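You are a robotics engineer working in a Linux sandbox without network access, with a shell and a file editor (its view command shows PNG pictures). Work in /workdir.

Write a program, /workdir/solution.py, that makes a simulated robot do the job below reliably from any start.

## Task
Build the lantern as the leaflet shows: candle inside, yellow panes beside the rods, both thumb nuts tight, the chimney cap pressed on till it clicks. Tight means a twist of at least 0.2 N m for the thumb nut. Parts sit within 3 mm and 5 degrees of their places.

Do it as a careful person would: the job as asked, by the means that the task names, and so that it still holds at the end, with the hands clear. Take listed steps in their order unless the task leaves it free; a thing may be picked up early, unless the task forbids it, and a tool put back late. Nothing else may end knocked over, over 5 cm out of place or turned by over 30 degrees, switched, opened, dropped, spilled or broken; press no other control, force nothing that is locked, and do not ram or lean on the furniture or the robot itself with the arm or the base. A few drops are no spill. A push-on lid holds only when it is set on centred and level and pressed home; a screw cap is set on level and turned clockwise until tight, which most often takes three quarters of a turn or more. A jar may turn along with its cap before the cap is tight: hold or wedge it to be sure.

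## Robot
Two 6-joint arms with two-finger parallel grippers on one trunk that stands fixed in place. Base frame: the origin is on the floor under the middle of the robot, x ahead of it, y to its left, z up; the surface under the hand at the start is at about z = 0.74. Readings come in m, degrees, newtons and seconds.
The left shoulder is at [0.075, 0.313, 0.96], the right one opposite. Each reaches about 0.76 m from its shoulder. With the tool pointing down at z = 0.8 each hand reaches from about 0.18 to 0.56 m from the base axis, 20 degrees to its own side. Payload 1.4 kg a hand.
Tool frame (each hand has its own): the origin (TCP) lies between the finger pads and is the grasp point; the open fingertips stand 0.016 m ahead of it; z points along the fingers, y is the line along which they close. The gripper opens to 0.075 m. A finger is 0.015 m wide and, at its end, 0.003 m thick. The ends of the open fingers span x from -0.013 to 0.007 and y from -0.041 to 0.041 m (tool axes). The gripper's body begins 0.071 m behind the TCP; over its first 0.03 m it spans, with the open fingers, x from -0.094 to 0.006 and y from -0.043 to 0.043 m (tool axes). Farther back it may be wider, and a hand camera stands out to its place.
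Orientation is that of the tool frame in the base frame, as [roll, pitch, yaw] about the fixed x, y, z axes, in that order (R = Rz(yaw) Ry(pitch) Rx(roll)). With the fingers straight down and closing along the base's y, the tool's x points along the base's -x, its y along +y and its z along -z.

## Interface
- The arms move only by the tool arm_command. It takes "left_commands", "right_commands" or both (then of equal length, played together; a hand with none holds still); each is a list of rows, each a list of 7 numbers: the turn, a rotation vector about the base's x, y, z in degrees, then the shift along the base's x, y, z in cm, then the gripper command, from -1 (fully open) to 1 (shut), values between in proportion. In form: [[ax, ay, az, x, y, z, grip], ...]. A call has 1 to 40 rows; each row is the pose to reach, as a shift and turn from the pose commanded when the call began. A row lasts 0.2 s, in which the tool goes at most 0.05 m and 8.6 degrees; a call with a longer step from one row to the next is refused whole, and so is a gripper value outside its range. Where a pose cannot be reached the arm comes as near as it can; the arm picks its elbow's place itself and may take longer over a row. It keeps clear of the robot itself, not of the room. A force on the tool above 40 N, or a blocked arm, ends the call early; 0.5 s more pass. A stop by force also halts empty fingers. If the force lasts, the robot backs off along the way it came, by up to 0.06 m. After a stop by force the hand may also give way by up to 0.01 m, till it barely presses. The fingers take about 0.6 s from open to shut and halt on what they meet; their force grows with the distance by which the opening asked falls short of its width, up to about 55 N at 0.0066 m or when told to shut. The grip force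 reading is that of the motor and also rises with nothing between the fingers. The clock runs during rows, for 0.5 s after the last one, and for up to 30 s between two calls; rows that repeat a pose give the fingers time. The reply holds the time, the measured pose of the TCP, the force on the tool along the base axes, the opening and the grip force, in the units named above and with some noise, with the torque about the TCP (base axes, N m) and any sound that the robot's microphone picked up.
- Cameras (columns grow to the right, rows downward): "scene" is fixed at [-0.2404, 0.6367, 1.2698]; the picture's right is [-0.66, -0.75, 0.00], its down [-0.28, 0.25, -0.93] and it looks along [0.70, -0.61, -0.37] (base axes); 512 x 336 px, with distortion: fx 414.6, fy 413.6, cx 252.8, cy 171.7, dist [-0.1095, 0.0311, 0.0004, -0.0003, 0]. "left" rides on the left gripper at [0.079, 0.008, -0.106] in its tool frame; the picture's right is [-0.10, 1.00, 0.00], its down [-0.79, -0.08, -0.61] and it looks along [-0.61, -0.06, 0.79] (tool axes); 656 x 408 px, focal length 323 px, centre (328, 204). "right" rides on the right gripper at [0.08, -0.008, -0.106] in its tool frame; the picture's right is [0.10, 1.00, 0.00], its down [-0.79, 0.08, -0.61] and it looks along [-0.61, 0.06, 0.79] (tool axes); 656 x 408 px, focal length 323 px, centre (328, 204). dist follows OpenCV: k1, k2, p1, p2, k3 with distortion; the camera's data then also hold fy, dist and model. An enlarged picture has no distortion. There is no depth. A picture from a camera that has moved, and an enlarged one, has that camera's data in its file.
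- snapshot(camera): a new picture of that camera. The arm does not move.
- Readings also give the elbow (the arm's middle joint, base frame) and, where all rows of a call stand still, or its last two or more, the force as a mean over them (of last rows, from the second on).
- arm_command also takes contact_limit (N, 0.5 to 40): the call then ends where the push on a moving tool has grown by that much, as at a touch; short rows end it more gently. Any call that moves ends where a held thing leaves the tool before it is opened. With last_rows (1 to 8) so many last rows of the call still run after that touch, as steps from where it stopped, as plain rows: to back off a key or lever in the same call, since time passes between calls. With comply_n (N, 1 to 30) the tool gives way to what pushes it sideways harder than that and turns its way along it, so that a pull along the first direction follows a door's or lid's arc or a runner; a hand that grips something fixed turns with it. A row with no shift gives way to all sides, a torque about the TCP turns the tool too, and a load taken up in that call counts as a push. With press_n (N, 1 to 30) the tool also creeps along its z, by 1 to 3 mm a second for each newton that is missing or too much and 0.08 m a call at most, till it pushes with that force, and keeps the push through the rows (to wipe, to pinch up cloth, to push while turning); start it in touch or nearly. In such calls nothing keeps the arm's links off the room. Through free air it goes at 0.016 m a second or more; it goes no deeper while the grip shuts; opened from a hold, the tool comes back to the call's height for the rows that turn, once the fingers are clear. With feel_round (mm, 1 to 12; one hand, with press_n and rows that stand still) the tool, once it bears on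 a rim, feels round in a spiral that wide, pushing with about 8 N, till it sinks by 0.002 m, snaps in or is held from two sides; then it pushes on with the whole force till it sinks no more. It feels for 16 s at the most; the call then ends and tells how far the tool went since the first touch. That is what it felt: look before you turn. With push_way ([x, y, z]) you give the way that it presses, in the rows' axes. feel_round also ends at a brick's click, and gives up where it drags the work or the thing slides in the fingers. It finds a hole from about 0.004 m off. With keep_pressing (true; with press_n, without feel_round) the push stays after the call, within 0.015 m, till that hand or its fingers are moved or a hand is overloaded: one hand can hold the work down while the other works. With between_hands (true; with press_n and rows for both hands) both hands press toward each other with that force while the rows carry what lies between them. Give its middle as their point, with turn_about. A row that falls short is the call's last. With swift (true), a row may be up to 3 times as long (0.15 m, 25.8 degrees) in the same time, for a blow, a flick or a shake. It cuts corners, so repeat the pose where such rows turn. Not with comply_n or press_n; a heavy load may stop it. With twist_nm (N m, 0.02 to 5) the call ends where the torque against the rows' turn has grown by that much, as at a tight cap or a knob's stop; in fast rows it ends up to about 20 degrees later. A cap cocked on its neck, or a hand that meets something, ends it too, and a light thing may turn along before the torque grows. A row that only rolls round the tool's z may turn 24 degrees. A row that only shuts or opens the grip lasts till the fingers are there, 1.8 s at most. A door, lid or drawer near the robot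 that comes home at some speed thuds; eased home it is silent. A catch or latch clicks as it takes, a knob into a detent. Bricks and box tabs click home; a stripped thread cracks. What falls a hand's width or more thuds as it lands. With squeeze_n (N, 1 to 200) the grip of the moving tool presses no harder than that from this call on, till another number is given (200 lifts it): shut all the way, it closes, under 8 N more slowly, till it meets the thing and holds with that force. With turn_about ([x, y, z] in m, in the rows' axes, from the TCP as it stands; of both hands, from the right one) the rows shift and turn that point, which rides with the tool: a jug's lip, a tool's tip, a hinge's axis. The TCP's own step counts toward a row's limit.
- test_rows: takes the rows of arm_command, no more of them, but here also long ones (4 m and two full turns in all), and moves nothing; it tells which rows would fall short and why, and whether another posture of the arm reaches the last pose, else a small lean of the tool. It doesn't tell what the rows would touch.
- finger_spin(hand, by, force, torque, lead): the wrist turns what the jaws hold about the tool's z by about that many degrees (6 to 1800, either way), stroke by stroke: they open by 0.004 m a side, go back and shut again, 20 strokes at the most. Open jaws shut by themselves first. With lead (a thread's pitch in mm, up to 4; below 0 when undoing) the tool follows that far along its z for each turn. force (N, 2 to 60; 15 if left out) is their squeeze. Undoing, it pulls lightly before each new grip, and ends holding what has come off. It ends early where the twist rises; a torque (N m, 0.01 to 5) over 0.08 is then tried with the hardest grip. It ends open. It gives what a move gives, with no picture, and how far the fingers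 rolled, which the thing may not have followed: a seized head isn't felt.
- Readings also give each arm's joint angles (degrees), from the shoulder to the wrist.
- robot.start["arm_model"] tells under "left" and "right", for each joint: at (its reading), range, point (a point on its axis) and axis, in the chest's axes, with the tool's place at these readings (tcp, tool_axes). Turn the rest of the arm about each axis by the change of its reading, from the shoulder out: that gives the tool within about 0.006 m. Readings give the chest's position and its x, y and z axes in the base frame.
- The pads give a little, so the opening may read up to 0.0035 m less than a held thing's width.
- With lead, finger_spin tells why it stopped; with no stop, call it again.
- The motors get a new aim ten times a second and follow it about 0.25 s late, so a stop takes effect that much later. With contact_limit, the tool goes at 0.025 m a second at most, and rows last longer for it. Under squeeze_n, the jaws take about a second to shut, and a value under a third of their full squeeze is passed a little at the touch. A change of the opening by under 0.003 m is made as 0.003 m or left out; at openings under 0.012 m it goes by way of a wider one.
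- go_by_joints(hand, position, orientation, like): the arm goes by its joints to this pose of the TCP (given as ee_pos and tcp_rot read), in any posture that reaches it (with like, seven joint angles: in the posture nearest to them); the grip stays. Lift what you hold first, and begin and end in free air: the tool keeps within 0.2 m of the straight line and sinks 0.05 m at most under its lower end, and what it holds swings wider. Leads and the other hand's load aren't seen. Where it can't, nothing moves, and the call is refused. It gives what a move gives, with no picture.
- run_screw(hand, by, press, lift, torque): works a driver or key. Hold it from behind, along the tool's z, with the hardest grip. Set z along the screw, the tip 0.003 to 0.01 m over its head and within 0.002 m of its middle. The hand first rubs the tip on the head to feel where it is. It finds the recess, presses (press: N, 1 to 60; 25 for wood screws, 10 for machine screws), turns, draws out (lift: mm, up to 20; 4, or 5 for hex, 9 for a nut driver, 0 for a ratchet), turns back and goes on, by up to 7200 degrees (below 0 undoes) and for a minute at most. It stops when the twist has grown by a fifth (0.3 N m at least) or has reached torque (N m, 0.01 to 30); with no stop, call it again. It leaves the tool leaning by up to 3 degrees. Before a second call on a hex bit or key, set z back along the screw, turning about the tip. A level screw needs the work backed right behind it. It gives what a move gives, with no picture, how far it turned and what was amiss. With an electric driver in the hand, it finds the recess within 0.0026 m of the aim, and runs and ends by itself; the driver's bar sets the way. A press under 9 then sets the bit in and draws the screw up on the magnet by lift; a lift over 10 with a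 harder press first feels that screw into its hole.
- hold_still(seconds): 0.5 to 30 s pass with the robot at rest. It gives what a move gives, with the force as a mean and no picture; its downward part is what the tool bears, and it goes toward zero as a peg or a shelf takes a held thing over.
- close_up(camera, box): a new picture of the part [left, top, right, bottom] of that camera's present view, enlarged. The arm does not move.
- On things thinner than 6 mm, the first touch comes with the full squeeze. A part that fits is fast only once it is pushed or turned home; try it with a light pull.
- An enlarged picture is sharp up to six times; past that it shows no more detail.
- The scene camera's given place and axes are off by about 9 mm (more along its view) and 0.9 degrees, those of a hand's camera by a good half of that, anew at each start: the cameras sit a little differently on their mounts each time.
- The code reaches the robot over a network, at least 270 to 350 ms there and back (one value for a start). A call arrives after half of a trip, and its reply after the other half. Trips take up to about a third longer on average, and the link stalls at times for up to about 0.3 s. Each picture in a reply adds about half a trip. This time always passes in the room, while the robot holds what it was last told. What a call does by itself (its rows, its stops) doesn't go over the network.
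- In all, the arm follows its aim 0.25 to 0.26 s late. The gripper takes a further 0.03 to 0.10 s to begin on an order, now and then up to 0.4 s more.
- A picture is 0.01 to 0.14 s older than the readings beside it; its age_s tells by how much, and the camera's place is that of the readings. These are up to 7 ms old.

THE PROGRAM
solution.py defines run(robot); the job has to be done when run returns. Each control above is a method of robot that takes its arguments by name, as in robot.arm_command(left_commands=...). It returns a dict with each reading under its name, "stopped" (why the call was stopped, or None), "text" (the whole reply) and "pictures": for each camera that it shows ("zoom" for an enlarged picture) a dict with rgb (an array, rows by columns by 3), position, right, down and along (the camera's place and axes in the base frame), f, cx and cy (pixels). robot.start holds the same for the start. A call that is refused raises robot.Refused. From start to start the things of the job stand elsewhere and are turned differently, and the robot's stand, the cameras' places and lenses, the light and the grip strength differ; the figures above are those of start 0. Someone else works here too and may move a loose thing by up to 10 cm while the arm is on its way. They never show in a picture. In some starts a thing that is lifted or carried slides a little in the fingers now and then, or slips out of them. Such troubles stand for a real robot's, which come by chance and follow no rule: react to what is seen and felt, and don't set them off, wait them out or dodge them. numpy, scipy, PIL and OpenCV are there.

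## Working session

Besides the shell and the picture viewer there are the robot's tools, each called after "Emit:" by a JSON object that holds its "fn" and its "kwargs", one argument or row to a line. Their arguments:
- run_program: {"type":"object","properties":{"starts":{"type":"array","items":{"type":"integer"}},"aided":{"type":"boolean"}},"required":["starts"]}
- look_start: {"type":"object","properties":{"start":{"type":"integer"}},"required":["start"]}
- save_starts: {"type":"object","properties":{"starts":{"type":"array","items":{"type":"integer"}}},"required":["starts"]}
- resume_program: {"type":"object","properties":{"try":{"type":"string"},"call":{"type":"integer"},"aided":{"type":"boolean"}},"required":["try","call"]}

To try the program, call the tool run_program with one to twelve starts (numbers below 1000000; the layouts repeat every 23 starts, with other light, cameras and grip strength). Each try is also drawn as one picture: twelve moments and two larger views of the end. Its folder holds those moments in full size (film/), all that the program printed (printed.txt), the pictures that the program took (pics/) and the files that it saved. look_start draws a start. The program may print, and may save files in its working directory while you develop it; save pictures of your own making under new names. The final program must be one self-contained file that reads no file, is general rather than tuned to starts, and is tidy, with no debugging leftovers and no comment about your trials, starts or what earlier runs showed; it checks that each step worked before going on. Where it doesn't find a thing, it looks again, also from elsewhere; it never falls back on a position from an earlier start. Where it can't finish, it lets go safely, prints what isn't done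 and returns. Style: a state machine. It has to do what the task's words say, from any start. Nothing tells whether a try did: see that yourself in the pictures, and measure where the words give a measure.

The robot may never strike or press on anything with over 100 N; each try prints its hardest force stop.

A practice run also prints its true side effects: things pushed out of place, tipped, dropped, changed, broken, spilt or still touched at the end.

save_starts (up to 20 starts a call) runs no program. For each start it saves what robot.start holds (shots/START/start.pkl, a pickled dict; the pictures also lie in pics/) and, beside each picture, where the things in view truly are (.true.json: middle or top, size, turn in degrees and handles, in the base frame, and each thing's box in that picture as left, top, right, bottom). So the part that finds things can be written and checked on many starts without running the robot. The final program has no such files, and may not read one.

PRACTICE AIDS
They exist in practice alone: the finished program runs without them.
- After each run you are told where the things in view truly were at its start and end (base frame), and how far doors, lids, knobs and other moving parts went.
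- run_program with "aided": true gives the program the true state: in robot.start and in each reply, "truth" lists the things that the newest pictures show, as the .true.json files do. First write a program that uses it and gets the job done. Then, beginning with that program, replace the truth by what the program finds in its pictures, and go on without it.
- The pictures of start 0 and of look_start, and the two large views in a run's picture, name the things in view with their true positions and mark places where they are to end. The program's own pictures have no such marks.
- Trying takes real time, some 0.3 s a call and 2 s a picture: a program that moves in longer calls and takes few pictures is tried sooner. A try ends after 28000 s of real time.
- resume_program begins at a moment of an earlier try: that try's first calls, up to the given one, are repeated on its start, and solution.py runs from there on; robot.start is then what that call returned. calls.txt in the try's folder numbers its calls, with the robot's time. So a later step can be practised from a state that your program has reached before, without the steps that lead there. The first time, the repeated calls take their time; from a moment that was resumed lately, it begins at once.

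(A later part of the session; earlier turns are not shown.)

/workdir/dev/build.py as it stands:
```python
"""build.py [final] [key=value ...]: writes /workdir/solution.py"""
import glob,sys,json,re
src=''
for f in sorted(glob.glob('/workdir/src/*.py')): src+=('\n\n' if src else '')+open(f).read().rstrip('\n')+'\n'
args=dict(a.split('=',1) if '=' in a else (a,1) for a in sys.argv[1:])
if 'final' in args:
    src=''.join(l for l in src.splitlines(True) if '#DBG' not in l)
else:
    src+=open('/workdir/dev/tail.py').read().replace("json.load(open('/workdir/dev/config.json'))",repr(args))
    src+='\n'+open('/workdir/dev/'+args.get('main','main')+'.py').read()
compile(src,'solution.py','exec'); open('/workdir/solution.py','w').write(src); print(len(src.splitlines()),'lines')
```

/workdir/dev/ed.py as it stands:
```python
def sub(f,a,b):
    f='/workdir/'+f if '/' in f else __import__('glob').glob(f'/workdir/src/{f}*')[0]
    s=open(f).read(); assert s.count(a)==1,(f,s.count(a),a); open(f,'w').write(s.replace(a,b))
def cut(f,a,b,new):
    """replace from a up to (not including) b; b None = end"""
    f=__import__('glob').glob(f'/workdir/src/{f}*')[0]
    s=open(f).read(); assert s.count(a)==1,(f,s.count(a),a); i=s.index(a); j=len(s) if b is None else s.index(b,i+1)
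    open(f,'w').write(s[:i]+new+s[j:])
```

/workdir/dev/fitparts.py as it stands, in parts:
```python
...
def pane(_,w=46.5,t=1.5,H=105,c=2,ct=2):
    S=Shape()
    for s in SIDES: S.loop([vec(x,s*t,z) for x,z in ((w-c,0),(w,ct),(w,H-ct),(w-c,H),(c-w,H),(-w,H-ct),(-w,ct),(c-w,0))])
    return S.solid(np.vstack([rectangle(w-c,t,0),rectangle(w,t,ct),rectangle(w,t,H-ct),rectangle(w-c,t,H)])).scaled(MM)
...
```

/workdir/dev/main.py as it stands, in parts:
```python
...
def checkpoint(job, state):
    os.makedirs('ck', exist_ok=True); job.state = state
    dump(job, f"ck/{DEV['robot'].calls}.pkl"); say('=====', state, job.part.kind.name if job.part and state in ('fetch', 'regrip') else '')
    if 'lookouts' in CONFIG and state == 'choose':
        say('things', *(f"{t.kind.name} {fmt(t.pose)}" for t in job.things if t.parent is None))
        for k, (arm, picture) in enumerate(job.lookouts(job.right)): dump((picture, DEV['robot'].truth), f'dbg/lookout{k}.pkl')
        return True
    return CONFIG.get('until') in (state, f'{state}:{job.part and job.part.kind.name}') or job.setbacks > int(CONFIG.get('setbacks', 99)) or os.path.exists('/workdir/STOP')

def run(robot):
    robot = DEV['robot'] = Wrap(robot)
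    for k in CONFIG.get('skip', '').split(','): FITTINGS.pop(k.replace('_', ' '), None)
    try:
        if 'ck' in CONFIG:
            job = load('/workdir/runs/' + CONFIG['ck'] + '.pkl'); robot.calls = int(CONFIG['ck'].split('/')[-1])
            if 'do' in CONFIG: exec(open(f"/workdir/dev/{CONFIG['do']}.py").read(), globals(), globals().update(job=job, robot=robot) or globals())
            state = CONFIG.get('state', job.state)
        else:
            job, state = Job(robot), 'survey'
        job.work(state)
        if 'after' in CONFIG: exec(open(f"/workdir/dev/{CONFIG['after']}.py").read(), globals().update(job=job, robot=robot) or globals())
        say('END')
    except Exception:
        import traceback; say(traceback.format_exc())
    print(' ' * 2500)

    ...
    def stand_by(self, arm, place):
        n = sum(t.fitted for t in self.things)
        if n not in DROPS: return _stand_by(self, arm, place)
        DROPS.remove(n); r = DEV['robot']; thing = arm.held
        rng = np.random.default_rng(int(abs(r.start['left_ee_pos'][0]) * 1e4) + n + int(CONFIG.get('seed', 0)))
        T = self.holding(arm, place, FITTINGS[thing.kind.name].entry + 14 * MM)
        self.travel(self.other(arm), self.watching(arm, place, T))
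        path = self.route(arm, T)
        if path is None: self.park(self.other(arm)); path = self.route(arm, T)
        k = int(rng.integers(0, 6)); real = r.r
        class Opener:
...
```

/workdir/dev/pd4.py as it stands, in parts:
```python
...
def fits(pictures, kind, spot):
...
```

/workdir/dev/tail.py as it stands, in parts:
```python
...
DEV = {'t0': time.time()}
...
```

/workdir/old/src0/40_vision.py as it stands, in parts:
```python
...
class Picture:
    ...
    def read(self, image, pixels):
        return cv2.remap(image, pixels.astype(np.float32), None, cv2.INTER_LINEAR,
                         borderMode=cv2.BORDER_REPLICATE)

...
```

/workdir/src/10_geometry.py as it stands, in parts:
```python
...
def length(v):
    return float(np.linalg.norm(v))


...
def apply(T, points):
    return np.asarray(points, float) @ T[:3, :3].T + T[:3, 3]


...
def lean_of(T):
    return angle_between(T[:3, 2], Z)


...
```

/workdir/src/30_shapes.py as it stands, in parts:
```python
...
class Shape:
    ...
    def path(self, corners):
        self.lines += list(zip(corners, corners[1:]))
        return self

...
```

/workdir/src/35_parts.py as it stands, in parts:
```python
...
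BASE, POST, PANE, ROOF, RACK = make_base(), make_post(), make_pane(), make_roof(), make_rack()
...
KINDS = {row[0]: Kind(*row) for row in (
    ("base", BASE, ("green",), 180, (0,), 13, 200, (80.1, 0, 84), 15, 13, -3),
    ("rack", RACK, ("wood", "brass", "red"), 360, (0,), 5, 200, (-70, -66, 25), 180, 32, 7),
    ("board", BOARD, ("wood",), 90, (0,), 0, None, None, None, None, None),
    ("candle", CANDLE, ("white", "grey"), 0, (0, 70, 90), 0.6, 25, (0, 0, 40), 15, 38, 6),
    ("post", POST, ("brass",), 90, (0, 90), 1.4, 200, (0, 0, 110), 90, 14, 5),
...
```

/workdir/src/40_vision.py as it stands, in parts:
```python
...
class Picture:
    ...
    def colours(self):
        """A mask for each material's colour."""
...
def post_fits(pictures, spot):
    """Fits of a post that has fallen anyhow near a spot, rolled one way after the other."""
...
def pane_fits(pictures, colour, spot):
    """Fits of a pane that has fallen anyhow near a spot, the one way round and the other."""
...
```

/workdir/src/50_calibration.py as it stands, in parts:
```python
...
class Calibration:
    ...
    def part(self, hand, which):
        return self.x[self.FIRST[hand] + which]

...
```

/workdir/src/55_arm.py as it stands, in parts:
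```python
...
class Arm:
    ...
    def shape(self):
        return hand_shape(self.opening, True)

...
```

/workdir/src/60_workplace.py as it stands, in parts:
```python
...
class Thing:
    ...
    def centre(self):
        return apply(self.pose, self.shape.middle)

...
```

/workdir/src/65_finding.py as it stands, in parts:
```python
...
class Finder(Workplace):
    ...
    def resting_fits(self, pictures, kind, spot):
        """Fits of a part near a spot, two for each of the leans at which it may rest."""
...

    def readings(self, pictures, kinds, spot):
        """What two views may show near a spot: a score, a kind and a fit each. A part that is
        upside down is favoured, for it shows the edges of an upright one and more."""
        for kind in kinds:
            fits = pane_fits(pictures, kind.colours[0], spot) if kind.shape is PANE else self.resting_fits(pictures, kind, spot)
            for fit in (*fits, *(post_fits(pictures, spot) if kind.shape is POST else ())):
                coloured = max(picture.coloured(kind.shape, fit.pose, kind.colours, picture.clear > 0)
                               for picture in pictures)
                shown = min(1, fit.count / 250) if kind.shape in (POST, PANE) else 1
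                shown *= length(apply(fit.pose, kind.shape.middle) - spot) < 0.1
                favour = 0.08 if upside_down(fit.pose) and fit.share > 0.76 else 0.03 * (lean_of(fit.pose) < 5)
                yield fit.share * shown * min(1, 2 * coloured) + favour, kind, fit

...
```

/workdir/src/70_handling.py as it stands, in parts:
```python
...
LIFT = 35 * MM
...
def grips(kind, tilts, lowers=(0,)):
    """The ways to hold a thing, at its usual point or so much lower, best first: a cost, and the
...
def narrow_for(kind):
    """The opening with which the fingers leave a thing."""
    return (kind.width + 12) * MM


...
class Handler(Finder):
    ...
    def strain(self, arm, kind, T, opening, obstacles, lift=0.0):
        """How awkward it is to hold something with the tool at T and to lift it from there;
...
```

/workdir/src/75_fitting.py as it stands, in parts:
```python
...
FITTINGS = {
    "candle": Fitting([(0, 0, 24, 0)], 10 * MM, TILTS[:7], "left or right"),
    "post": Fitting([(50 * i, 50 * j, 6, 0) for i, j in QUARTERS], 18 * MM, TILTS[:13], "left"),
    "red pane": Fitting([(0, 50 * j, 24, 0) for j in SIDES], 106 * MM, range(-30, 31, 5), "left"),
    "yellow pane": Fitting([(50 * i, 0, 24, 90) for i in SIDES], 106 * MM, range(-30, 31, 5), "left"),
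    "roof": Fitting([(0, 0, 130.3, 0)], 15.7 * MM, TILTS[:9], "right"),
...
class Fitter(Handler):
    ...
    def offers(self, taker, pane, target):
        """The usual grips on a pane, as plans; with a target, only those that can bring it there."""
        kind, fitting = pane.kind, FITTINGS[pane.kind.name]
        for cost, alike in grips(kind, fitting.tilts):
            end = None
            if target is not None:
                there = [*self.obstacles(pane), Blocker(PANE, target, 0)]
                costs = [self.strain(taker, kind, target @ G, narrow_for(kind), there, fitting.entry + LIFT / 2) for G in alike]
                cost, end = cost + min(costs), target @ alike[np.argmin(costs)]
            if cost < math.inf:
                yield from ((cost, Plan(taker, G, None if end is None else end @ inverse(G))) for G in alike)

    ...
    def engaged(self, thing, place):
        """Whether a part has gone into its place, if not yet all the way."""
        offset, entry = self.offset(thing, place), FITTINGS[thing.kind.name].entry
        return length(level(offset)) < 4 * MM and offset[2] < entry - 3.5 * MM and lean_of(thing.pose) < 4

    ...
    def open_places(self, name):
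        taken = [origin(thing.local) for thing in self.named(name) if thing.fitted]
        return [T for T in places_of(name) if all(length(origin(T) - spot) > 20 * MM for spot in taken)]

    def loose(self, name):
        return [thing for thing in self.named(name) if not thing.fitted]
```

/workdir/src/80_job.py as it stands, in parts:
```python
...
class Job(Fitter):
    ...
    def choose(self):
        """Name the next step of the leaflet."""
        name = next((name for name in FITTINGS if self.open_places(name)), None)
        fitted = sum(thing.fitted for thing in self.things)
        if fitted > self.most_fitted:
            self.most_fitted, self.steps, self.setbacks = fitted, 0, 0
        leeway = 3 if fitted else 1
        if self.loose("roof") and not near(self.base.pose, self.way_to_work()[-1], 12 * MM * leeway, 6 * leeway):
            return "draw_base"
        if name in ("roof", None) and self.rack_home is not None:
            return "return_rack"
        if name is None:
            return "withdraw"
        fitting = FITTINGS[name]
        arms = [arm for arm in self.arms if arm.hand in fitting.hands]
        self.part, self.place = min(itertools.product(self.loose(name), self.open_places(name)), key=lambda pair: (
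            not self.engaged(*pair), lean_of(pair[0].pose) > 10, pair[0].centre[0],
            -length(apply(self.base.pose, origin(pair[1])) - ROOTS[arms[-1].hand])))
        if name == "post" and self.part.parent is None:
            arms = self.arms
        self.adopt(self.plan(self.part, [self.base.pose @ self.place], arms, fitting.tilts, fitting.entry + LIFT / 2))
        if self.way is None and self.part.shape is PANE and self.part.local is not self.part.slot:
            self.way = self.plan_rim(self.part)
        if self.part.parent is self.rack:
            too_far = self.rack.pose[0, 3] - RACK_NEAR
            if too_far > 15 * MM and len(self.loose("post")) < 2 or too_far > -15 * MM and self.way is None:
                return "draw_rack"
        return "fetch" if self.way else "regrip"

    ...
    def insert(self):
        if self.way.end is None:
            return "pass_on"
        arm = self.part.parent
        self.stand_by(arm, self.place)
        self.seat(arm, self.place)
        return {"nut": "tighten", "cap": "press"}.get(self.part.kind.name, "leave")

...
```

```bash
cd /workdir; cp -r src old/src_052; cat > /tmp/e.py <<'E'
import sys; sys.path.insert(0,'/workdir/dev')
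from ed import *
sub('80', '''        self.part, self.place = min(itertools.product(self.loose(name), self.open_places(name)), key=lambda pair: (
            not self.engaged(*pair), lean_of(pair[0].pose) > 10, pair[0].centre[0],
''', '''        fallen_first = KINDS[name].shape is PANE and self.setbacks < 4  # it may lean on the other
        self.part, self.place = min(itertools.product(self.loose(name), self.open_places(name)), key=lambda pair: (
            not self.engaged(*pair), (lean_of(pair[0].pose) > 10) != fallen_first, pair[0].centre[0],
''')
sub('65', '''            fits = pane_fits(pictures, kind.colours[0], spot) if kind.shape is PANE else self.resting_fits(pictures, kind, spot)
            for fit in (*fits, *(post_fits(pictures, spot) if kind.shape is POST else ())):
''', '''            for fit in self.fits(pictures, kind, spot):
''')
sub('65', '''    def readings(self, pictures, kinds, spot):
''', '''    def fits(self, pictures, kind, spot):
        if kind.shape is PANE:
            return pane_fits(pictures, kind.colours[0], spot)
        return [*self.resting_fits(pictures, kind, spot), *(post_fits(pictures, spot) if kind.shape is POST else ())]

    def readings(self, pictures, kinds, spot):
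''')
sub('65', '''                shown *= length(apply(fit.pose, kind.shape.middle) - spot) < 0.1
''', '''                shown *= length(apply(fit.pose, kind.shape.middle) - spot) < (0.25 if kind.shape is PANE else 0.1)
''')
sub('75', '''                costs = [self.strain(taker, kind, target @ G, narrow_for(kind), there, fitting.entry + LIFT / 2) for G in alike]
''', '''                costs = [self.strain(taker, kind, target @ G, narrow_for(kind), there, lift) for G in alike]
''')
sub('75', '''        kind, fitting = pane.kind, FITTINGS[pane.kind.name]
        for cost, alike in grips(kind, fitting.tilts):
            end = None
''', '''        kind, fitting = pane.kind, FITTINGS[pane.kind.name]
        for cost, alike in grips(kind, fitting.tilts):
            end, lift = None, fitting.entry + LIFT / 2
''')
s=open('/workdir/dev/main.py').read()
s=s.replace("    os.makedirs('ck', exist_ok=True); job.state = state\n","    os.makedirs('ck', exist_ok=True); job.state = state\n    if state == 'fetch': DEV['fresh'] = job.part.local is job.part.slot\n")
s=s.replace("if n not in DROPS: return _stand_by","if n not in DROPS or not DEV.get('fresh'): return _stand_by")
open('/workdir/dev/main.py','w').write(s)
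E
python3 /tmp/e.py; python3 dev/build.py drop=5,6,7,8 until=fetch:roof setbacks=7; grep -n "def pane_fits" -B45 -A32 src/40_vision.py
```

```text
2797 lines
315-    axes, chance, half = np.tile([spot, 0 * Z], (20000, 1, 1)), np.random.default_rng(0), POST.extent[2]
316-    for size in np.geomspace(1, 0.01, 12):
317-        axes += chance.normal(size=axes.shape) * size * [[0.8 * half], [1]]
318-        axes[:, 1] = unit(axes[:, 1])
319-        axes[:, 0, 2] = np.maximum(axes[:, 0, 2], TABLE + half * np.abs(axes[:, 1, 2]))
320-        points, covered = axes[:, :1] + axes[:, 1:] * np.linspace(-half, half, 21)[:, None], 1
321-        for picture, gain in zip(pictures, gains):
322-            across = np.linalg.norm(np.cross(axes[:, 1], unit(spot - picture.eye)), axis=1)
323-            covered *= 1 + across * sample(gain, picture.pixels(points)).mean(1)
324-        axes = axes[np.argsort(-covered)[:len(axes) // 20]].repeat(20, axis=0)
325-    return axes[0]
326-
327-
328-def post_fits(pictures, spot):
329-    """Fits of a post that has fallen anyhow near a spot, rolled one way after the other."""
330-    middle, way = post_axis(pictures, spot)
331-    doubt = spread(4 * MM, vec(1.5, 1.5, 5))
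332-    for roll in range(0, 90, 15):
333-        R = swing(Z, way * np.sign(way[2])) @ turn(Z * (heading(way) + roll))
334-        T = pose(middle - R @ POST.middle, R)
335-        starts = [lengthwise([picture], POST, locate(picture, POST, T, doubt, 0.8).pose) for picture in pictures]
336-        fit = fit_edges(pictures, POST, T, doubt, starts, (4, 3, 3))
337-        yield fit
338-        if fit.share > 0.9 and fit.count > 250:
339-            break
340-
341-
342-def pane_face(pictures, colour, spot):
343-    """The middle and axes with which a pane near a spot covers the most unclaimed pixels of its colour."""
344-    gains, chance = [gain_map(picture, colour, spot, 1) for picture in pictures], np.random.default_rng(0)
345-    grid = PANE.extent * [(x, 0, z) for x, z in itertools.product(np.linspace(-0.89, 0.89, 9), repeat=2)]
346-    middles, turns = np.tile(spot, (12000, 1)), Rotation.identity(12000)
347-    for size in np.geomspace(1, 0.02, 14):
348-        middles += chance.normal(size=middles.shape) * size * (0.03, 0.03, 0.02)
349-        turns *= Rotation.from_rotvec(chance.normal(size=middles.shape) * size)
350-        R = turns.as_matrix()
351-        middles[:, 2] = np.maximum(middles[:, 2], TABLE + np.abs(R[:, 2]) @ PANE.extent)
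352-        points = middles[:, None] + grid @ R.transpose(0, 2, 1)
353-        covered = sum(np.abs(R[:, :, 1] @ unit(spot - picture.eye)) * sample(gain, picture.pixels(points)).mean(1)
354-                      for picture, gain in zip(pictures, gains))
355-        best = np.argsort(-covered)[:len(middles) // 20].repeat(20)
356-        middles, turns = middles[best], turns[best]
357-    return middles[0], turns[0].as_matrix()
358-
359-
360:def pane_fits(pictures, colour, spot):
361-    """Fits of a pane that has fallen anyhow near a spot, the one way round and the other."""
362-    middle, axes = pane_face(pictures, colour, spot)
363-    doubt = spread(5 * MM, 4)
364-    for R in sorted((axes @ turn(Y * spin) for spin in range(0, 360, 90)), key=lean_of)[:2]:
365-        T = pose(middle - R @ PANE.middle, R)
366-        starts = [locate(picture, PANE, T, doubt, 0.8).pose for picture in pictures]
367-        yield fit_edges(pictures, PANE, T, doubt, starts, (6, 4, 3))
```

Emit:
{"fn": "run_program", "kwargs": {
  "starts": [291,294,297,300],
  "aided": true
}}

```text
start 291: the program ran to its end; ended at 661 s after 294 calls; force stops 0; side effects: none; picture: runs/053_start291/film.png
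truly, at the start (base frame, m): lantern base middle [0.464, -0.023, 0.813], turned -105.0 degrees; grooved post middle [0.611, 0.168, 0.812], turned -90.0 degrees; grooved post middle [0.565, 0.168, 0.812], turned -90.0 degrees; grooved post middle [0.519, 0.167, 0.812], turned -90.0 degrees; grooved post middle [0.473, 0.167, 0.812], turned -90.0 degrees; red glass pane middle [0.608, 0.274, 0.802], turned -90.0 degrees; red glass pane middle [0.562, 0.274, 0.802], turned -90.0 degrees; yellow glass pane middle [0.519, 0.273, 0.802], turned -90.0 degrees; yellow glass pane middle [0.473, 0.273, 0.802], turned -90.0 degrees; pillar candle middle [0.511, -0.202, 0.78], turned 81.0 degrees; lantern roof middle [0.681, -0.366, 0.78], turned 81.0 degrees; thumb nut middle [0.388, -0.315, 0.747], turned -56.0 degrees; thumb nut middle [0.485, -0.337, 0.757], turned 90.0 degrees; chimney cap middle [0.397, -0.438, 0.752], turned -64.0 degrees; teal t-shirt middle [0.503, 0.489, 0.772], its own corners (two of the hem, then the upper outer ends) [[0.424, 0.485, 0.741], [0.496, 0.493, 0.741], [0.552, 0.391, 0.741], [0.448, 0.566, 0.741]], the middle of its top edge [0.587, 0.466, 0.745], 20% lying open; square parts board middle [0.56, -0.31, 0.745], turned -90.0 degrees
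truly, at the end (base frame, m): lantern base middle [0.293, -0.014, 0.813], turned -105.0 degrees; grooved post middle [0.258, 0.048, 0.808], turned -106.0 degrees; grooved post middle [0.232, -0.049, 0.808], turned 164.0 degrees; grooved post middle [0.354, 0.022, 0.808], turned -105.0 degrees; grooved post middle [0.328, -0.075, 0.808], turned -105.0 degrees; red glass pane middle [0.455, 0.252, 0.771], turned -91.0 degrees; red glass pane middle [0.341, -0.026, 0.816], turned -105.0 degrees; yellow glass pane middle [0.399, 0.276, 0.802], turned -92.0 degrees; yellow glass pane middle [0.354, 0.277, 0.802], turned -92.0 degrees; pillar candle middle [0.292, -0.014, 0.794], turned 141.0 degrees; lantern roof middle [0.681, -0.366, 0.78], turned 81.0 degrees; thumb nut middle [0.388, -0.315, 0.747], turned -56.0 degrees; thumb nut middle [0.485, -0.337, 0.757], turned 90.0 degrees; chimney cap middle [0.397, -0.438, 0.752], turned -64.0 degrees; pane stand middle [0.424, 0.235, 0.757], turned -92.0 degrees; teal t-shirt middle [0.503, 0.489, 0.772], its own corners (two of the hem, then the upper outer ends) [[0.424, 0.485, 0.741], [0.496, 0.493, 0.741], [0.552, 0.391, 0.741], [0.448, 0.566, 0.741]], the middle of its top edge [0.587, 0.466, 0.745], 20% lying open

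start 294: the program ran to its end; ended at 932 s after 402 calls; force stops 0; side effects: none; picture: runs/053_start294/film.png
truly, at the start (base frame, m): lantern base middle [0.481, -0.059, 0.813], turned -98.0 degrees; grooved post middle [0.628, 0.183, 0.812], turned -80.0 degrees; grooved post middle [0.582, 0.175, 0.812], turned -80.0 degrees; grooved post middle [0.537, 0.168, 0.812], turned -80.0 degrees; grooved post middle [0.492, 0.16, 0.812], turned -80.0 degrees; red glass pane middle [0.608, 0.287, 0.802], turned -80.0 degrees; red glass pane middle [0.563, 0.28, 0.802], turned -80.0 degrees; yellow glass pane middle [0.521, 0.272, 0.802], turned -80.0 degrees; yellow glass pane middle [0.475, 0.265, 0.802], turned -80.0 degrees; pillar candle middle [0.483, -0.225, 0.78], turned -160.0 degrees; lantern roof middle [0.616, -0.359, 0.781], turned 170.0 degrees; thumb nut middle [0.409, -0.28, 0.747], turned 22.0 degrees; thumb nut middle [0.479, -0.354, 0.757], turned 89.0 degrees; chimney cap middle [0.408, -0.41, 0.752], turned -93.0 degrees; teal t-shirt middle [0.503, 0.489, 0.772], its own corners (two of the hem, then the upper outer ends) [[0.424, 0.485, 0.741], [0.496, 0.493, 0.741], [0.552, 0.391, 0.741], [0.448, 0.566, 0.741]], the middle of its top edge [0.587, 0.466, 0.745], 20% lying open; square parts board middle [0.555, -0.329, 0.745], turned -91.0 degrees
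truly, at the end (base frame, m): lantern base middle [0.281, -0.021, 0.813], turned -99.0 degrees; grooved post middle [0.24, 0.037, 0.808], turned -99.0 degrees; grooved post middle [0.339, 0.021, 0.808], turned -99.0 degrees; grooved post middle [0.224, -0.062, 0.808], turned 171.0 degrees; grooved post middle [0.323, -0.078, 0.808], turned 171.0 degrees; red glass pane middle [0.409, 0.02, 0.754], turned -23.0 degrees; red glass pane middle [0.33, -0.029, 0.816], turned -99.0 degrees; yellow glass pane middle [0.411, 0.272, 0.802], turned -82.0 degrees; yellow glass pane middle [0.366, 0.265, 0.802], turned -82.0 degrees; pillar candle middle [0.281, -0.02, 0.794], turned -110.0 degrees; lantern roof middle [0.616, -0.359, 0.781], turned 170.0 degrees; thumb nut middle [0.409, -0.28, 0.747], turned 22.0 degrees; thumb nut middle [0.479, -0.354, 0.757], turned 89.0 degrees; chimney cap middle [0.408, -0.41, 0.752], turned -93.0 degrees; pane stand middle [0.441, 0.236, 0.757], turned -82.0 degrees; teal t-shirt middle [0.503, 0.489, 0.772], its own corners (two of the hem, then the upper outer ends) [[0.424, 0.485, 0.741], [0.496, 0.493, 0.741], [0.552, 0.391, 0.741], [0.448, 0.566, 0.741]], the middle of its top edge [0.587, 0.466, 0.745], 20% lying open

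start 297: the program ran to its end; ended at 833 s after 381 calls; force stops 0; side effects: none; picture: runs/053_start297/film.png
truly, at the start (base frame, m): lantern base middle [0.507, -0.042, 0.813], turned -92.0 degrees; grooved post middle [0.593, 0.137, 0.812], turned -95.0 degrees; grooved post middle [0.547, 0.141, 0.812], turned -95.0 degrees; grooved post middle [0.501, 0.145, 0.812], turned -95.0 degrees; grooved post middle [0.456, 0.149, 0.812], turned -95.0 degrees; red glass pane middle [0.601, 0.242, 0.802], turned -95.0 degrees; red glass pane middle [0.555, 0.247, 0.802], turned -95.0 degrees; yellow glass pane middle [0.513, 0.25, 0.802], turned -95.0 degrees; yellow glass pane middle [0.467, 0.255, 0.802], turned -95.0 degrees; pillar candle middle [0.455, -0.162, 0.769], turned -14.0 degrees; lantern roof middle [0.64, -0.3, 0.781], turned 5.0 degrees; thumb nut middle [0.442, -0.278, 0.752], turned 0.0 degrees; thumb nut middle [0.485, -0.337, 0.757], turned 90.0 degrees; chimney cap middle [0.484, -0.436, 0.757], turned 40.0 degrees; teal t-shirt middle [0.503, 0.489, 0.772], its own corners (two of the hem, then the upper outer ends) [[0.424, 0.485, 0.741], [0.496, 0.493, 0.741], [0.552, 0.391, 0.741], [0.448, 0.566, 0.741]], the middle of its top edge [0.587, 0.467, 0.745], 20% lying open; square parts board middle [0.56, -0.31, 0.745], turned -90.0 degrees
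truly, at the end (base frame, m): lantern base middle [0.278, -0.016, 0.813], turned -93.0 degrees; grooved post middle [0.231, 0.036, 0.808], turned 178.0 degrees; grooved post middle [0.331, 0.032, 0.808], turned 177.0 degrees; grooved post middle [0.226, -0.063, 0.808], turned 178.0 degrees; grooved post middle [0.326, -0.068, 0.808], turned 177.0 degrees; red glass pane middle [0.399, -0.021, 0.741], turned -10.0 degrees; red glass pane middle [0.328, -0.018, 0.816], turned -93.0 degrees; yellow glass pane middle [0.415, 0.257, 0.802], turned -96.0 degrees; yellow glass pane middle [0.369, 0.262, 0.802], turned -96.0 degrees; pillar candle middle [0.278, -0.016, 0.794], turned 12.0 degrees; lantern roof middle [0.64, -0.3, 0.781], turned 5.0 degrees; thumb nut middle [0.442, -0.278, 0.752], turned 0.0 degrees; thumb nut middle [0.485, -0.337, 0.757], turned 90.0 degrees; chimney cap middle [0.484, -0.436, 0.757], turned 40.0 degrees; pane stand middle [0.434, 0.215, 0.757], turned -96.0 degrees; teal t-shirt middle [0.503, 0.489, 0.772], its own corners (two of the hem, then the upper outer ends) [[0.424, 0.485, 0.741], [0.496, 0.493, 0.741], [0.552, 0.391, 0.741], [0.448, 0.566, 0.741]], the middle of its top edge [0.587, 0.467, 0.745], 20% lying open

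start 300: the program ran to its end; ended at 1054 s after 456 calls; force stops 0; side effects: none; picture: runs/053_start300/film.png
truly, at the start (base frame, m): lantern base middle [0.475, 0.079, 0.813], turned -76.0 degrees; grooved post middle [0.577, 0.245, 0.812], turned -98.0 degrees; grooved post middle [0.532, 0.251, 0.812], turned -98.0 degrees; grooved post middle [0.486, 0.258, 0.812], turned -98.0 degrees; grooved post middle [0.441, 0.264, 0.812], turned -98.0 degrees; red glass pane middle [0.591, 0.35, 0.802], turned -98.0 degrees; red glass pane middle [0.545, 0.356, 0.802], turned -98.0 degrees; yellow glass pane middle [0.503, 0.363, 0.802], turned -98.0 degrees; yellow glass pane middle [0.457, 0.369, 0.802], turned -98.0 degrees; pillar candle middle [0.4, -0.108, 0.77], turned -123.0 degrees; lantern roof middle [0.632, -0.312, 0.781], turned -157.0 degrees; thumb nut middle [0.503, -0.176, 0.757], turned 30.0 degrees; thumb nut middle [0.491, -0.256, 0.757], turned 92.0 degrees; chimney cap middle [0.446, -0.32, 0.758], turned 8.0 degrees; teal t-shirt middle [0.503, 0.589, 0.772], its own corners (two of the hem, then the upper outer ends) [[0.424, 0.585, 0.741], [0.496, 0.593, 0.741], [0.552, 0.491, 0.741], [0.448, 0.666, 0.741]], the middle of its top edge [0.587, 0.566, 0.745], 20% lying open; square parts board middle [0.565, -0.227, 0.745], turned -88.0 degrees
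truly, at the end (base frame, m): lantern base middle [0.278, -0.015, 0.813], turned -80.0 degrees; grooved post middle [0.22, 0.026, 0.808], turned -170.0 degrees; grooved post middle [0.318, 0.043, 0.808], turned -171.0 degrees; grooved post middle [0.237, -0.073, 0.808], turned -171.0 degrees; grooved post middle [0.335, -0.056, 0.808], turned -170.0 degrees; red glass pane middle [0.228, -0.024, 0.816], turned 100.0 degrees; red glass pane middle [0.327, -0.007, 0.816], turned 100.0 degrees; yellow glass pane middle [0.454, 0.314, 0.771], turned -99.0 degrees; yellow glass pane middle [0.286, -0.065, 0.816], turned -170.0 degrees; pillar candle middle [0.277, -0.016, 0.794], turned -113.0 degrees; lantern roof middle [0.632, -0.312, 0.781], turned -157.0 degrees; thumb nut middle [0.503, -0.176, 0.757], turned 30.0 degrees; thumb nut middle [0.491, -0.256, 0.757], turned 92.0 degrees; chimney cap middle [0.446, -0.32, 0.758], turned 8.0 degrees; pane stand middle [0.414, 0.322, 0.757], turned -98.0 degrees; teal t-shirt middle [0.503, 0.589, 0.772], its own corners (two of the hem, then the upper outer ends) [[0.424, 0.585, 0.741], [0.496, 0.593, 0.741], [0.552, 0.491, 0.741], [0.448, 0.666, 0.741]], the middle of its top edge [0.587, 0.566, 0.745], 20% lying open
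```

```bash
cd /workdir; for s in 291 294 297 300; do echo "== $s"; grep -a -E "TROUBLE|dropped . scene|plan_rim|found .* pane|identify .* pane|meeting|===== (leave|fetch)" runs/053_start$s/trace.txt | awk '/dropped/{f=1} f' | cut -c1-220 | head -42; done
```

```text
== 291
208 t449 dropped 1 scene [[450.7 223.9 887.9] yaw -116.8 lean 167.8] [([0.472, 0.269, 0.802], -91.0, 4), ([0.421, 0.274, 0.802], -91.0, 3)]
210 t449 TROUBLE insert dropped on purpose
225 t488 identify red pane share 0.91 n 524 [[462.4 268.6 751.2] yaw 88.9 lean 3.8]  [(0.94, 'red pane', 4), (0.86, 'red pane', 4), (0.68, 'red pane', 90), (0.66, 'red pane', 89)]
225 t488 found red pane [[462.4 268.6 751.2] yaw 88.9 lean 3.8]
225 t488/550/45 ===== fetch red pane
242 t536/606/46 ===== leave 
247 t541/614/47 ===== fetch red pane
259 t574 dropped 2 scene [[472.5 209.5 890.2] yaw -122.6 lean 170.1] [([0.477, 0.251, 0.771], -90.0, 90), ([0.42, 0.274, 0.802], -91.0, 4)]
261 t574 TROUBLE insert dropped on purpose
276 t606 identify red pane share 0.74 n 519 [[415.6 250.4 767.2] yaw 89.5 lean 87.3]  [(0.74, 'red pane', 87), (0.62, 'red pane', 90)]
284 t635 identify red pane share 0.90 n 541 [[417.8 250.2 771.4] yaw 89.7 lean 90.2]  [(0.9, 'red pane', 90), (0.63, 'red pane', 89)]
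284 t635 found red pane [[417.8 250.2 771.4] yaw 89.7 lean 90.2]
284 t635 plan_rim inf
294 t660 plan_rim inf
294 t660 TROUBLE regrip no way to take the red pane
294 t660 plan_rim inf
294 t660 TROUBLE regrip no way to take the red pane
294 t660 plan_rim inf
294 t660 TROUBLE regrip no way to take the red pane
294 t660 plan_rim inf
294 t660 TROUBLE regrip no way to take the red pane
294 t660 plan_rim inf
294 t660 TROUBLE regrip no way to take the red pane
294 t660 plan_rim inf
294 t660 TROUBLE regrip no way to take the red pane
294 t660 plan_rim inf
294 t660 TROUBLE regrip no way to take the red pane
== 294
245 t522 dropped 3 scene [[458.5 168.6 925.2] yaw 90.4 lean 159.4] [([0.461, 0.234, 0.814], -83.0, 19)]
247 t522 TROUBLE insert dropped on purpose
262 t559 identify red pane share 0.90 n 637 [[467.1 224.3 765.7] yaw 97.6 lean 19.2]  [(0.9, 'red pane', 19), (0.85, 'red pane', 19), (0.68, 'red pane', 71), (0.58, 'red pane', 71)]
262 t559 found red pane [[467.1 224.3 765.7] yaw 97.6 lean 19.2]
262 t559/639/42 ===== fetch red pane
280 t606/695/44 ===== leave 
285 t612/706/44 ===== fetch red pane
295 t636 dropped 5 scene [[467.   99.8 970.4] yaw 85.0 lean 154.3] [([0.409, 0.02, 0.754], -23.0, 89)]
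297 t636 TROUBLE insert dropped on purpose
312 t673 identify red pane share 0.88 n 146 [[454.8  14.8 744.1] yaw 68.1 lean 76.2]  [(0.51, 'red pane', 76), (0.43, 'red pane', 82), (0.41, 'red pane', 87), (0.38, 'red pane', 86)]
322 t699 identify red pane share 0.89 n 580 [[390.7 -23.2 753.2] yaw 158.0 lean 90.7]  [(0.89, 'red pane', 91), (0.85, 'red pane', 90), (0.73, 'red pane', 71), (0.73, 'red pane', 70)]
322 t699 found red pane [[390.7 -23.2 753.2] yaw 158.0 lean 90.7]
322 t699 plan_rim inf
322 t699 TROUBLE regrip no way to take the red pane
334 t729 identify red pane share 0.85 n 214 [[391.6 -25.1 750. ] yaw 157.7 lean 90.5]  [(0.73, 'red pane', 91), (0.73, 'red pane', 89), (0.48, 'red pane', 72), (0.48, 'red pane', 73)]
342 t754 identify red pane share 0.83 n 768 [[430.1  73.7 753.2] yaw 158.0 lean 89.6]  [(0.83, 'red pane', 90), (0.53, 'red pane', 72)]
342 t754 found red pane [[430.1  73.7 753.2] yaw 158.0 lean 89.6]
342 t754 plan_rim inf
342 t754 TROUBLE regrip no way to take the red pane
354 t786 identify red pane share 0.89 n 445 [[431.1  73.8 752.7] yaw -22.0 lean 89.5]  [(0.89, 'red pane', 89), (0.82, 'red pane', 90), (0.72, 'red pane', 71), (0.66, 'red pane', 73)]
354 t786 found red pane [[431.1  73.8 752.7] yaw -22.0 lean 89.5]
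354 t786 plan_rim inf
354 t786 TROUBLE regrip no way to take the red pane
366 t821 identify red pane share 0.87 n 449 [[392.1 -22.7 753.3] yaw 158.0 lean 91.0]  [(0.87, 'red pane', 91), (0.82, 'red pane', 89), (0.53, 'red pane', 71), (0.51, 'red pane', 71)]
366 t821 found red pane [[392.1 -22.7 753.3] yaw 158.0 lean 91.0]
366 t821 plan_rim inf
366 t821 TROUBLE regrip no way to take the red pane
378 t859 identify red pane share 0.87 n 457 [[431.1  73.4 752.4] yaw -22.2 lean 89.3]  [(0.87, 'red pane', 89), (0.85, 'red pane', 91), (0.71, 'red pane', 72), (0.7, 'red pane', 71)]
378 t859 found red pane [[431.1  73.4 752.4] yaw -22.2 lean 89.3]
378 t859 plan_rim inf
378 t859 TROUBLE regrip no way to take the red pane
390 t896 identify red pane share 0.87 n 377 [[392.4 -24.1 752.5] yaw 158.0 lean 90.4]  [(0.87, 'red pane', 90), (0.82, 'red pane', 89), (0.73, 'red pane', 72), (0.69, 'red pane', 71)]
390 t896 found red pane [[392.4 -24.1 752.5] yaw 158.0 lean 90.4]
390 t896 plan_rim inf
390 t896 TROUBLE regrip no way to take the red pane
402 t932 identify red pane share 0.79 n 384 [[431.5  73.4 751.9] yaw 158.2 lean 89.9]  [(0.79, 'red pane', 90), (0.79, 'red pane', 90), (0.55, 'red pane', 71), (0.54, 'red pane', 71)]
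402 t932 found red pane [[431.5  73.4 751.9] yaw 158.2 lean 89.9]
402 t932 plan_rim inf
402 t932 TROUBLE regrip no way to take the red pane
== 297
252 t522 dropped 0 scene [[465.8 213.3 892.2] yaw 85.5 lean 160.5] []
254 t522 TROUBLE insert dropped on purpose
261 t536/638/36 ===== fetch red pane
277 t572/686/37 ===== leave 
282 t576/694/38 ===== fetch red pane
292 t601 dropped 5 scene [[440.7  86.4 968.9] yaw 86.1 lean 162.2] [([0.399, -0.021, 0.741], -10.0, 90)]
294 t601 TROUBLE insert dropped on purpose
309 t635 identify red pane share 0.93 n 258 [[401.  -68.8 741.9] yaw -9.0 lean 90.0]  [(0.93, 'red pane', 90), (0.93, 'red pane', 90), (0.69, 'red pane', 91), (0.67, 'red pane', 90)]
309 t635 found red pane [[401.  -68.8 741.9] yaw -9.0 lean 90.0]
309 t635 plan_rim inf
309 t635 TROUBLE regrip no way to take the red pane
321 t667 identify red pane share 0.98 n 364 [[400.2 -68.1 742.1] yaw -9.2 lean 89.9]  [(0.98, 'red pane', 90), (0.98, 'red pane', 90), (0.9, 'red pane', 91), (0.89, 'red pane', 89)]
321 t667 found red pane [[400.2 -68.1 742.1] yaw -9.2 lean 89.9]
321 t667 plan_rim inf
321 t667 TROUBLE regrip no way to take the red pane
333 t702 identify red pane share 0.94 n 371 [[416.9  35.1 741.9] yaw 170.8 lean 90.2]  [(0.94, 'red pane', 90), (0.94, 'red pane', 90), (0.82, 'red pane', 90), (0.8, 'red pane', 89)]
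333 t702 found red pane [[416.9  35.1 741.9] yaw 170.8 lean 90.2]
333 t702 plan_rim inf
333 t702 TROUBLE regrip no way to take the red pane
345 t731 identify red pane share 0.93 n 282 [[416.5  35.6 743.2] yaw -9.2 lean 90.4]  [(0.93, 'red pane', 90), (0.93, 'red pane', 90), (0.77, 'red pane', 92), (0.74, 'red pane', 93)]
345 t731 found red pane [[416.5  35.6 743.2] yaw -9.2 lean 90.4]
345 t731 plan_rim inf
345 t731 TROUBLE regrip no way to take the red pane
357 t765 identify red pane share 0.92 n 334 [[417.2  35.9 742.8] yaw 170.9 lean 90.3]  [(0.92, 'red pane', 90), (0.92, 'red pane', 90), (0.84, 'red pane', 89), (0.83, 'red pane', 91)]
357 t765 found red pane [[417.2  35.9 742.8] yaw 170.9 lean 90.3]
357 t765 plan_rim inf
357 t765 TROUBLE regrip no way to take the red pane
369 t797 identify red pane share 0.93 n 302 [[401.1 -68.1 741.5] yaw -9.1 lean 89.9]  [(0.93, 'red pane', 90), (0.93, 'red pane', 90), (0.86, 'red pane', 89), (0.84, 'red pane', 88)]
369 t797 found red pane [[401.1 -68.1 741.5] yaw -9.1 lean 89.9]
369 t797 plan_rim inf
369 t797 TROUBLE regrip no way to take the red pane
381 t832 identify red pane share 0.92 n 405 [[417.9  35.6 742.4] yaw 170.9 lean 90.3]  [(0.92, 'red pane', 90), (0.92, 'red pane', 90), (0.73, 'red pane', 91), (0.72, 'red pane', 91)]
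381 t832 found red pane [[417.9  35.6 742.4] yaw 170.9 lean 90.3]
381 t832 plan_rim inf
381 t832 TROUBLE regrip no way to take the red pane
== 300
234 t496 dropped 4 scene [[457.8 301.7 900. ] yaw -124.5 lean 163.1] [([0.513, 0.348, 0.802], -99.0, 4), ([0.464, 0.279, 0.796], -165.0, 67)]
236 t496 TROUBLE insert dropped on purpose
251 t523 identify red pane share 0.89 n 773 [[468.1 330.5 775.9] yaw 14.6 lean 66.9]  [(0.89, 'red pane', 67), (0.87, 'red pane', 67), (0.48, 'red pane', 71), (0.43, 'red pane', 72)]
251 t523 found red pane [[468.1 330.5 775.9] yaw 14.6 lean 66.9]
251 t523 plan_rim 1.857 right [[460.3 230.9 810.8] yaw 178.9 lean 105.7] slant 0
251 t523/632/53 ===== fetch red pane
257 t550 meeting [[426.3 -53.2 980. ] yaw 165.0 lean 90.0] [[438.3  40.2 980. ] yaw -160.0 lean 90.0] [12.0, 29.0, 131.0, -73.0, 63.0, -92.0] [-14.0, 31.0, 129.0, -69.0, -58.0, 90.0]
283 t622/742/56 ===== leave 
288 t627/750/56 ===== fetch red pane
300 t655 dropped 5 scene [[499.7 255.5 933.2] yaw -131.9 lean 161.1] [([0.52, 0.409, 0.764], 177.0, 114), ([0.327, -0.007, 0.816], 100.0, 180)]
302 t655 TROUBLE insert dropped on purpose
317 t685 identify red pane share 0.93 n 531 [[528.1 459.  743.9] yaw -3.1 lean 65.6]  [(0.93, 'red pane', 66), (0.93, 'red pane', 66), (0.71, 'red pane', 86), (0.69, 'red pane', 93)]
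317 t685 found red pane [[528.1 459.  743.9] yaw -3.1 lean 65.6]
317 t685 plan_rim 3.444 left [[561.1 361.7 785.6] yaw 163.3 lean 114.1] slant 0
317 t685/809/66 ===== fetch red pane
324 t713 meeting [[473.8  52.7 964.2] yaw -163.5 lean 96.3] [[438.8 -40.3 980.5] yaw 163.5 lean 96.3] [-10.0, 37.0, 115.0, -47.0, -67.0, 100.0] [13.0, 28.0, 126.0, -53.0, 63.0, -104.0]
340 t766 meeting [[438.8 -39.9 980. ] yaw 165.0 lean 90.0] [[438.7  40.3 980. ] yaw -165.0 lean 90.0] [13.0, 31.0, 127.0, -71.0, 62.0, -92.0] [-13.0, 33.0, 125.0, -68.0, -63.0, 90.0]
364 t839/1032/79 ===== leave 
369 t844/1040/80 ===== fetch yellow pane
380 t874 dropped 5 scene [[389.6 354.3 982.8] yaw -101.7 lean 160.4] [([0.228, -0.024, 0.816], 100.0, 180), ([0.327, -0.007, 0.816], 100.0, 180), ([0.377, 0.372, 0.802], -99.0, 4)]
382 t874 TROUBLE insert dropped on purpose
389 t885/1086/83 ===== fetch yellow pane
405 t933/1163/89 ===== leave 
410 t938/1172/90 ===== fetch yellow pane
420 t963 dropped 2 scene [[444.5 277.1 914.7] yaw -110.8 lean 165.3] [([0.228, -0.024, 0.816], 100.0, 180), ([0.327, -0.007, 0.816], 100.0, 180), ([0.476, 0.312, 0.771], -99.0, 90)]
422 t963 TROUBLE insert dropped on purpose
437 t992 identify yellow pane share 0.76 n 632 [[430.5 322.4 772.9] yaw -99.0 lean 90.2]  [(0.76, 'yellow pane', 90), (0.75, 'yellow pane', 90), (0.6, 'yellow pane', 89), (0.54, 'yellow pane', 90)]
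445 t1025 identify yellow pane share 0.90 n 561 [[430.2 321.9 771.7] yaw 81.0 lean 90.2]  [(0.9, 'yellow pane', 90), (0.62, 'yellow pane', 90)]
445 t1025 found yellow pane [[430.2 321.9 771.7] yaw 81.0 lean 90.2]
445 t1025 plan_rim inf
456 t1054 plan_rim inf
456 t1054 TROUBLE regrip no way to take the yellow pane
456 t1054 plan_rim inf
456 t1054 TROUBLE regrip no way to take the yellow pane
456 t1054 plan_rim inf
456 t1054 TROUBLE regrip no way to take the yellow pane
456 t1054 plan_rim inf
456 t1054 TROUBLE regrip no way to take the yellow pane
456 t1054 plan_rim inf
456 t1054 TROUBLE regrip no way to take the yellow pane
456 t1054 plan_rim inf
456 t1054 TROUBLE regrip no way to take the yellow pane
```

```bash
cd /workdir; python3 dev/build.py; cat dev/tries.py
```

```text
2797 lines
import glob,sys,re,collections
tot=collections.defaultdict(list)
for d in sorted(sum((glob.glob(f'/workdir/runs/{p}_*') for p in sys.argv[1:]),[])):
    part=None; out=[]; 
    for l in open(d+'/trace.txt',errors='ignore'):
        if '===== fetch' in l: part=l.split('fetch')[1].strip(); out.append([part,0])
        if ' lowered ' in l and out:
            z=float(re.findall(r'\[([^\]]*)\]',l)[0].split()[2]); entry={'post':18,'candle':10,'roof':15.7,'nut':12,'cap':9.5}.get(part,106)
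            if z>entry-5: out[-1][1]+=1
    for p,n in out: tot[p].append(n)
    print(d.split('/')[-1],' '.join(f'{p[0]}{n}' for p,n in out))
for p,v in tot.items(): print(p,sorted(collections.Counter(v).items()))
```

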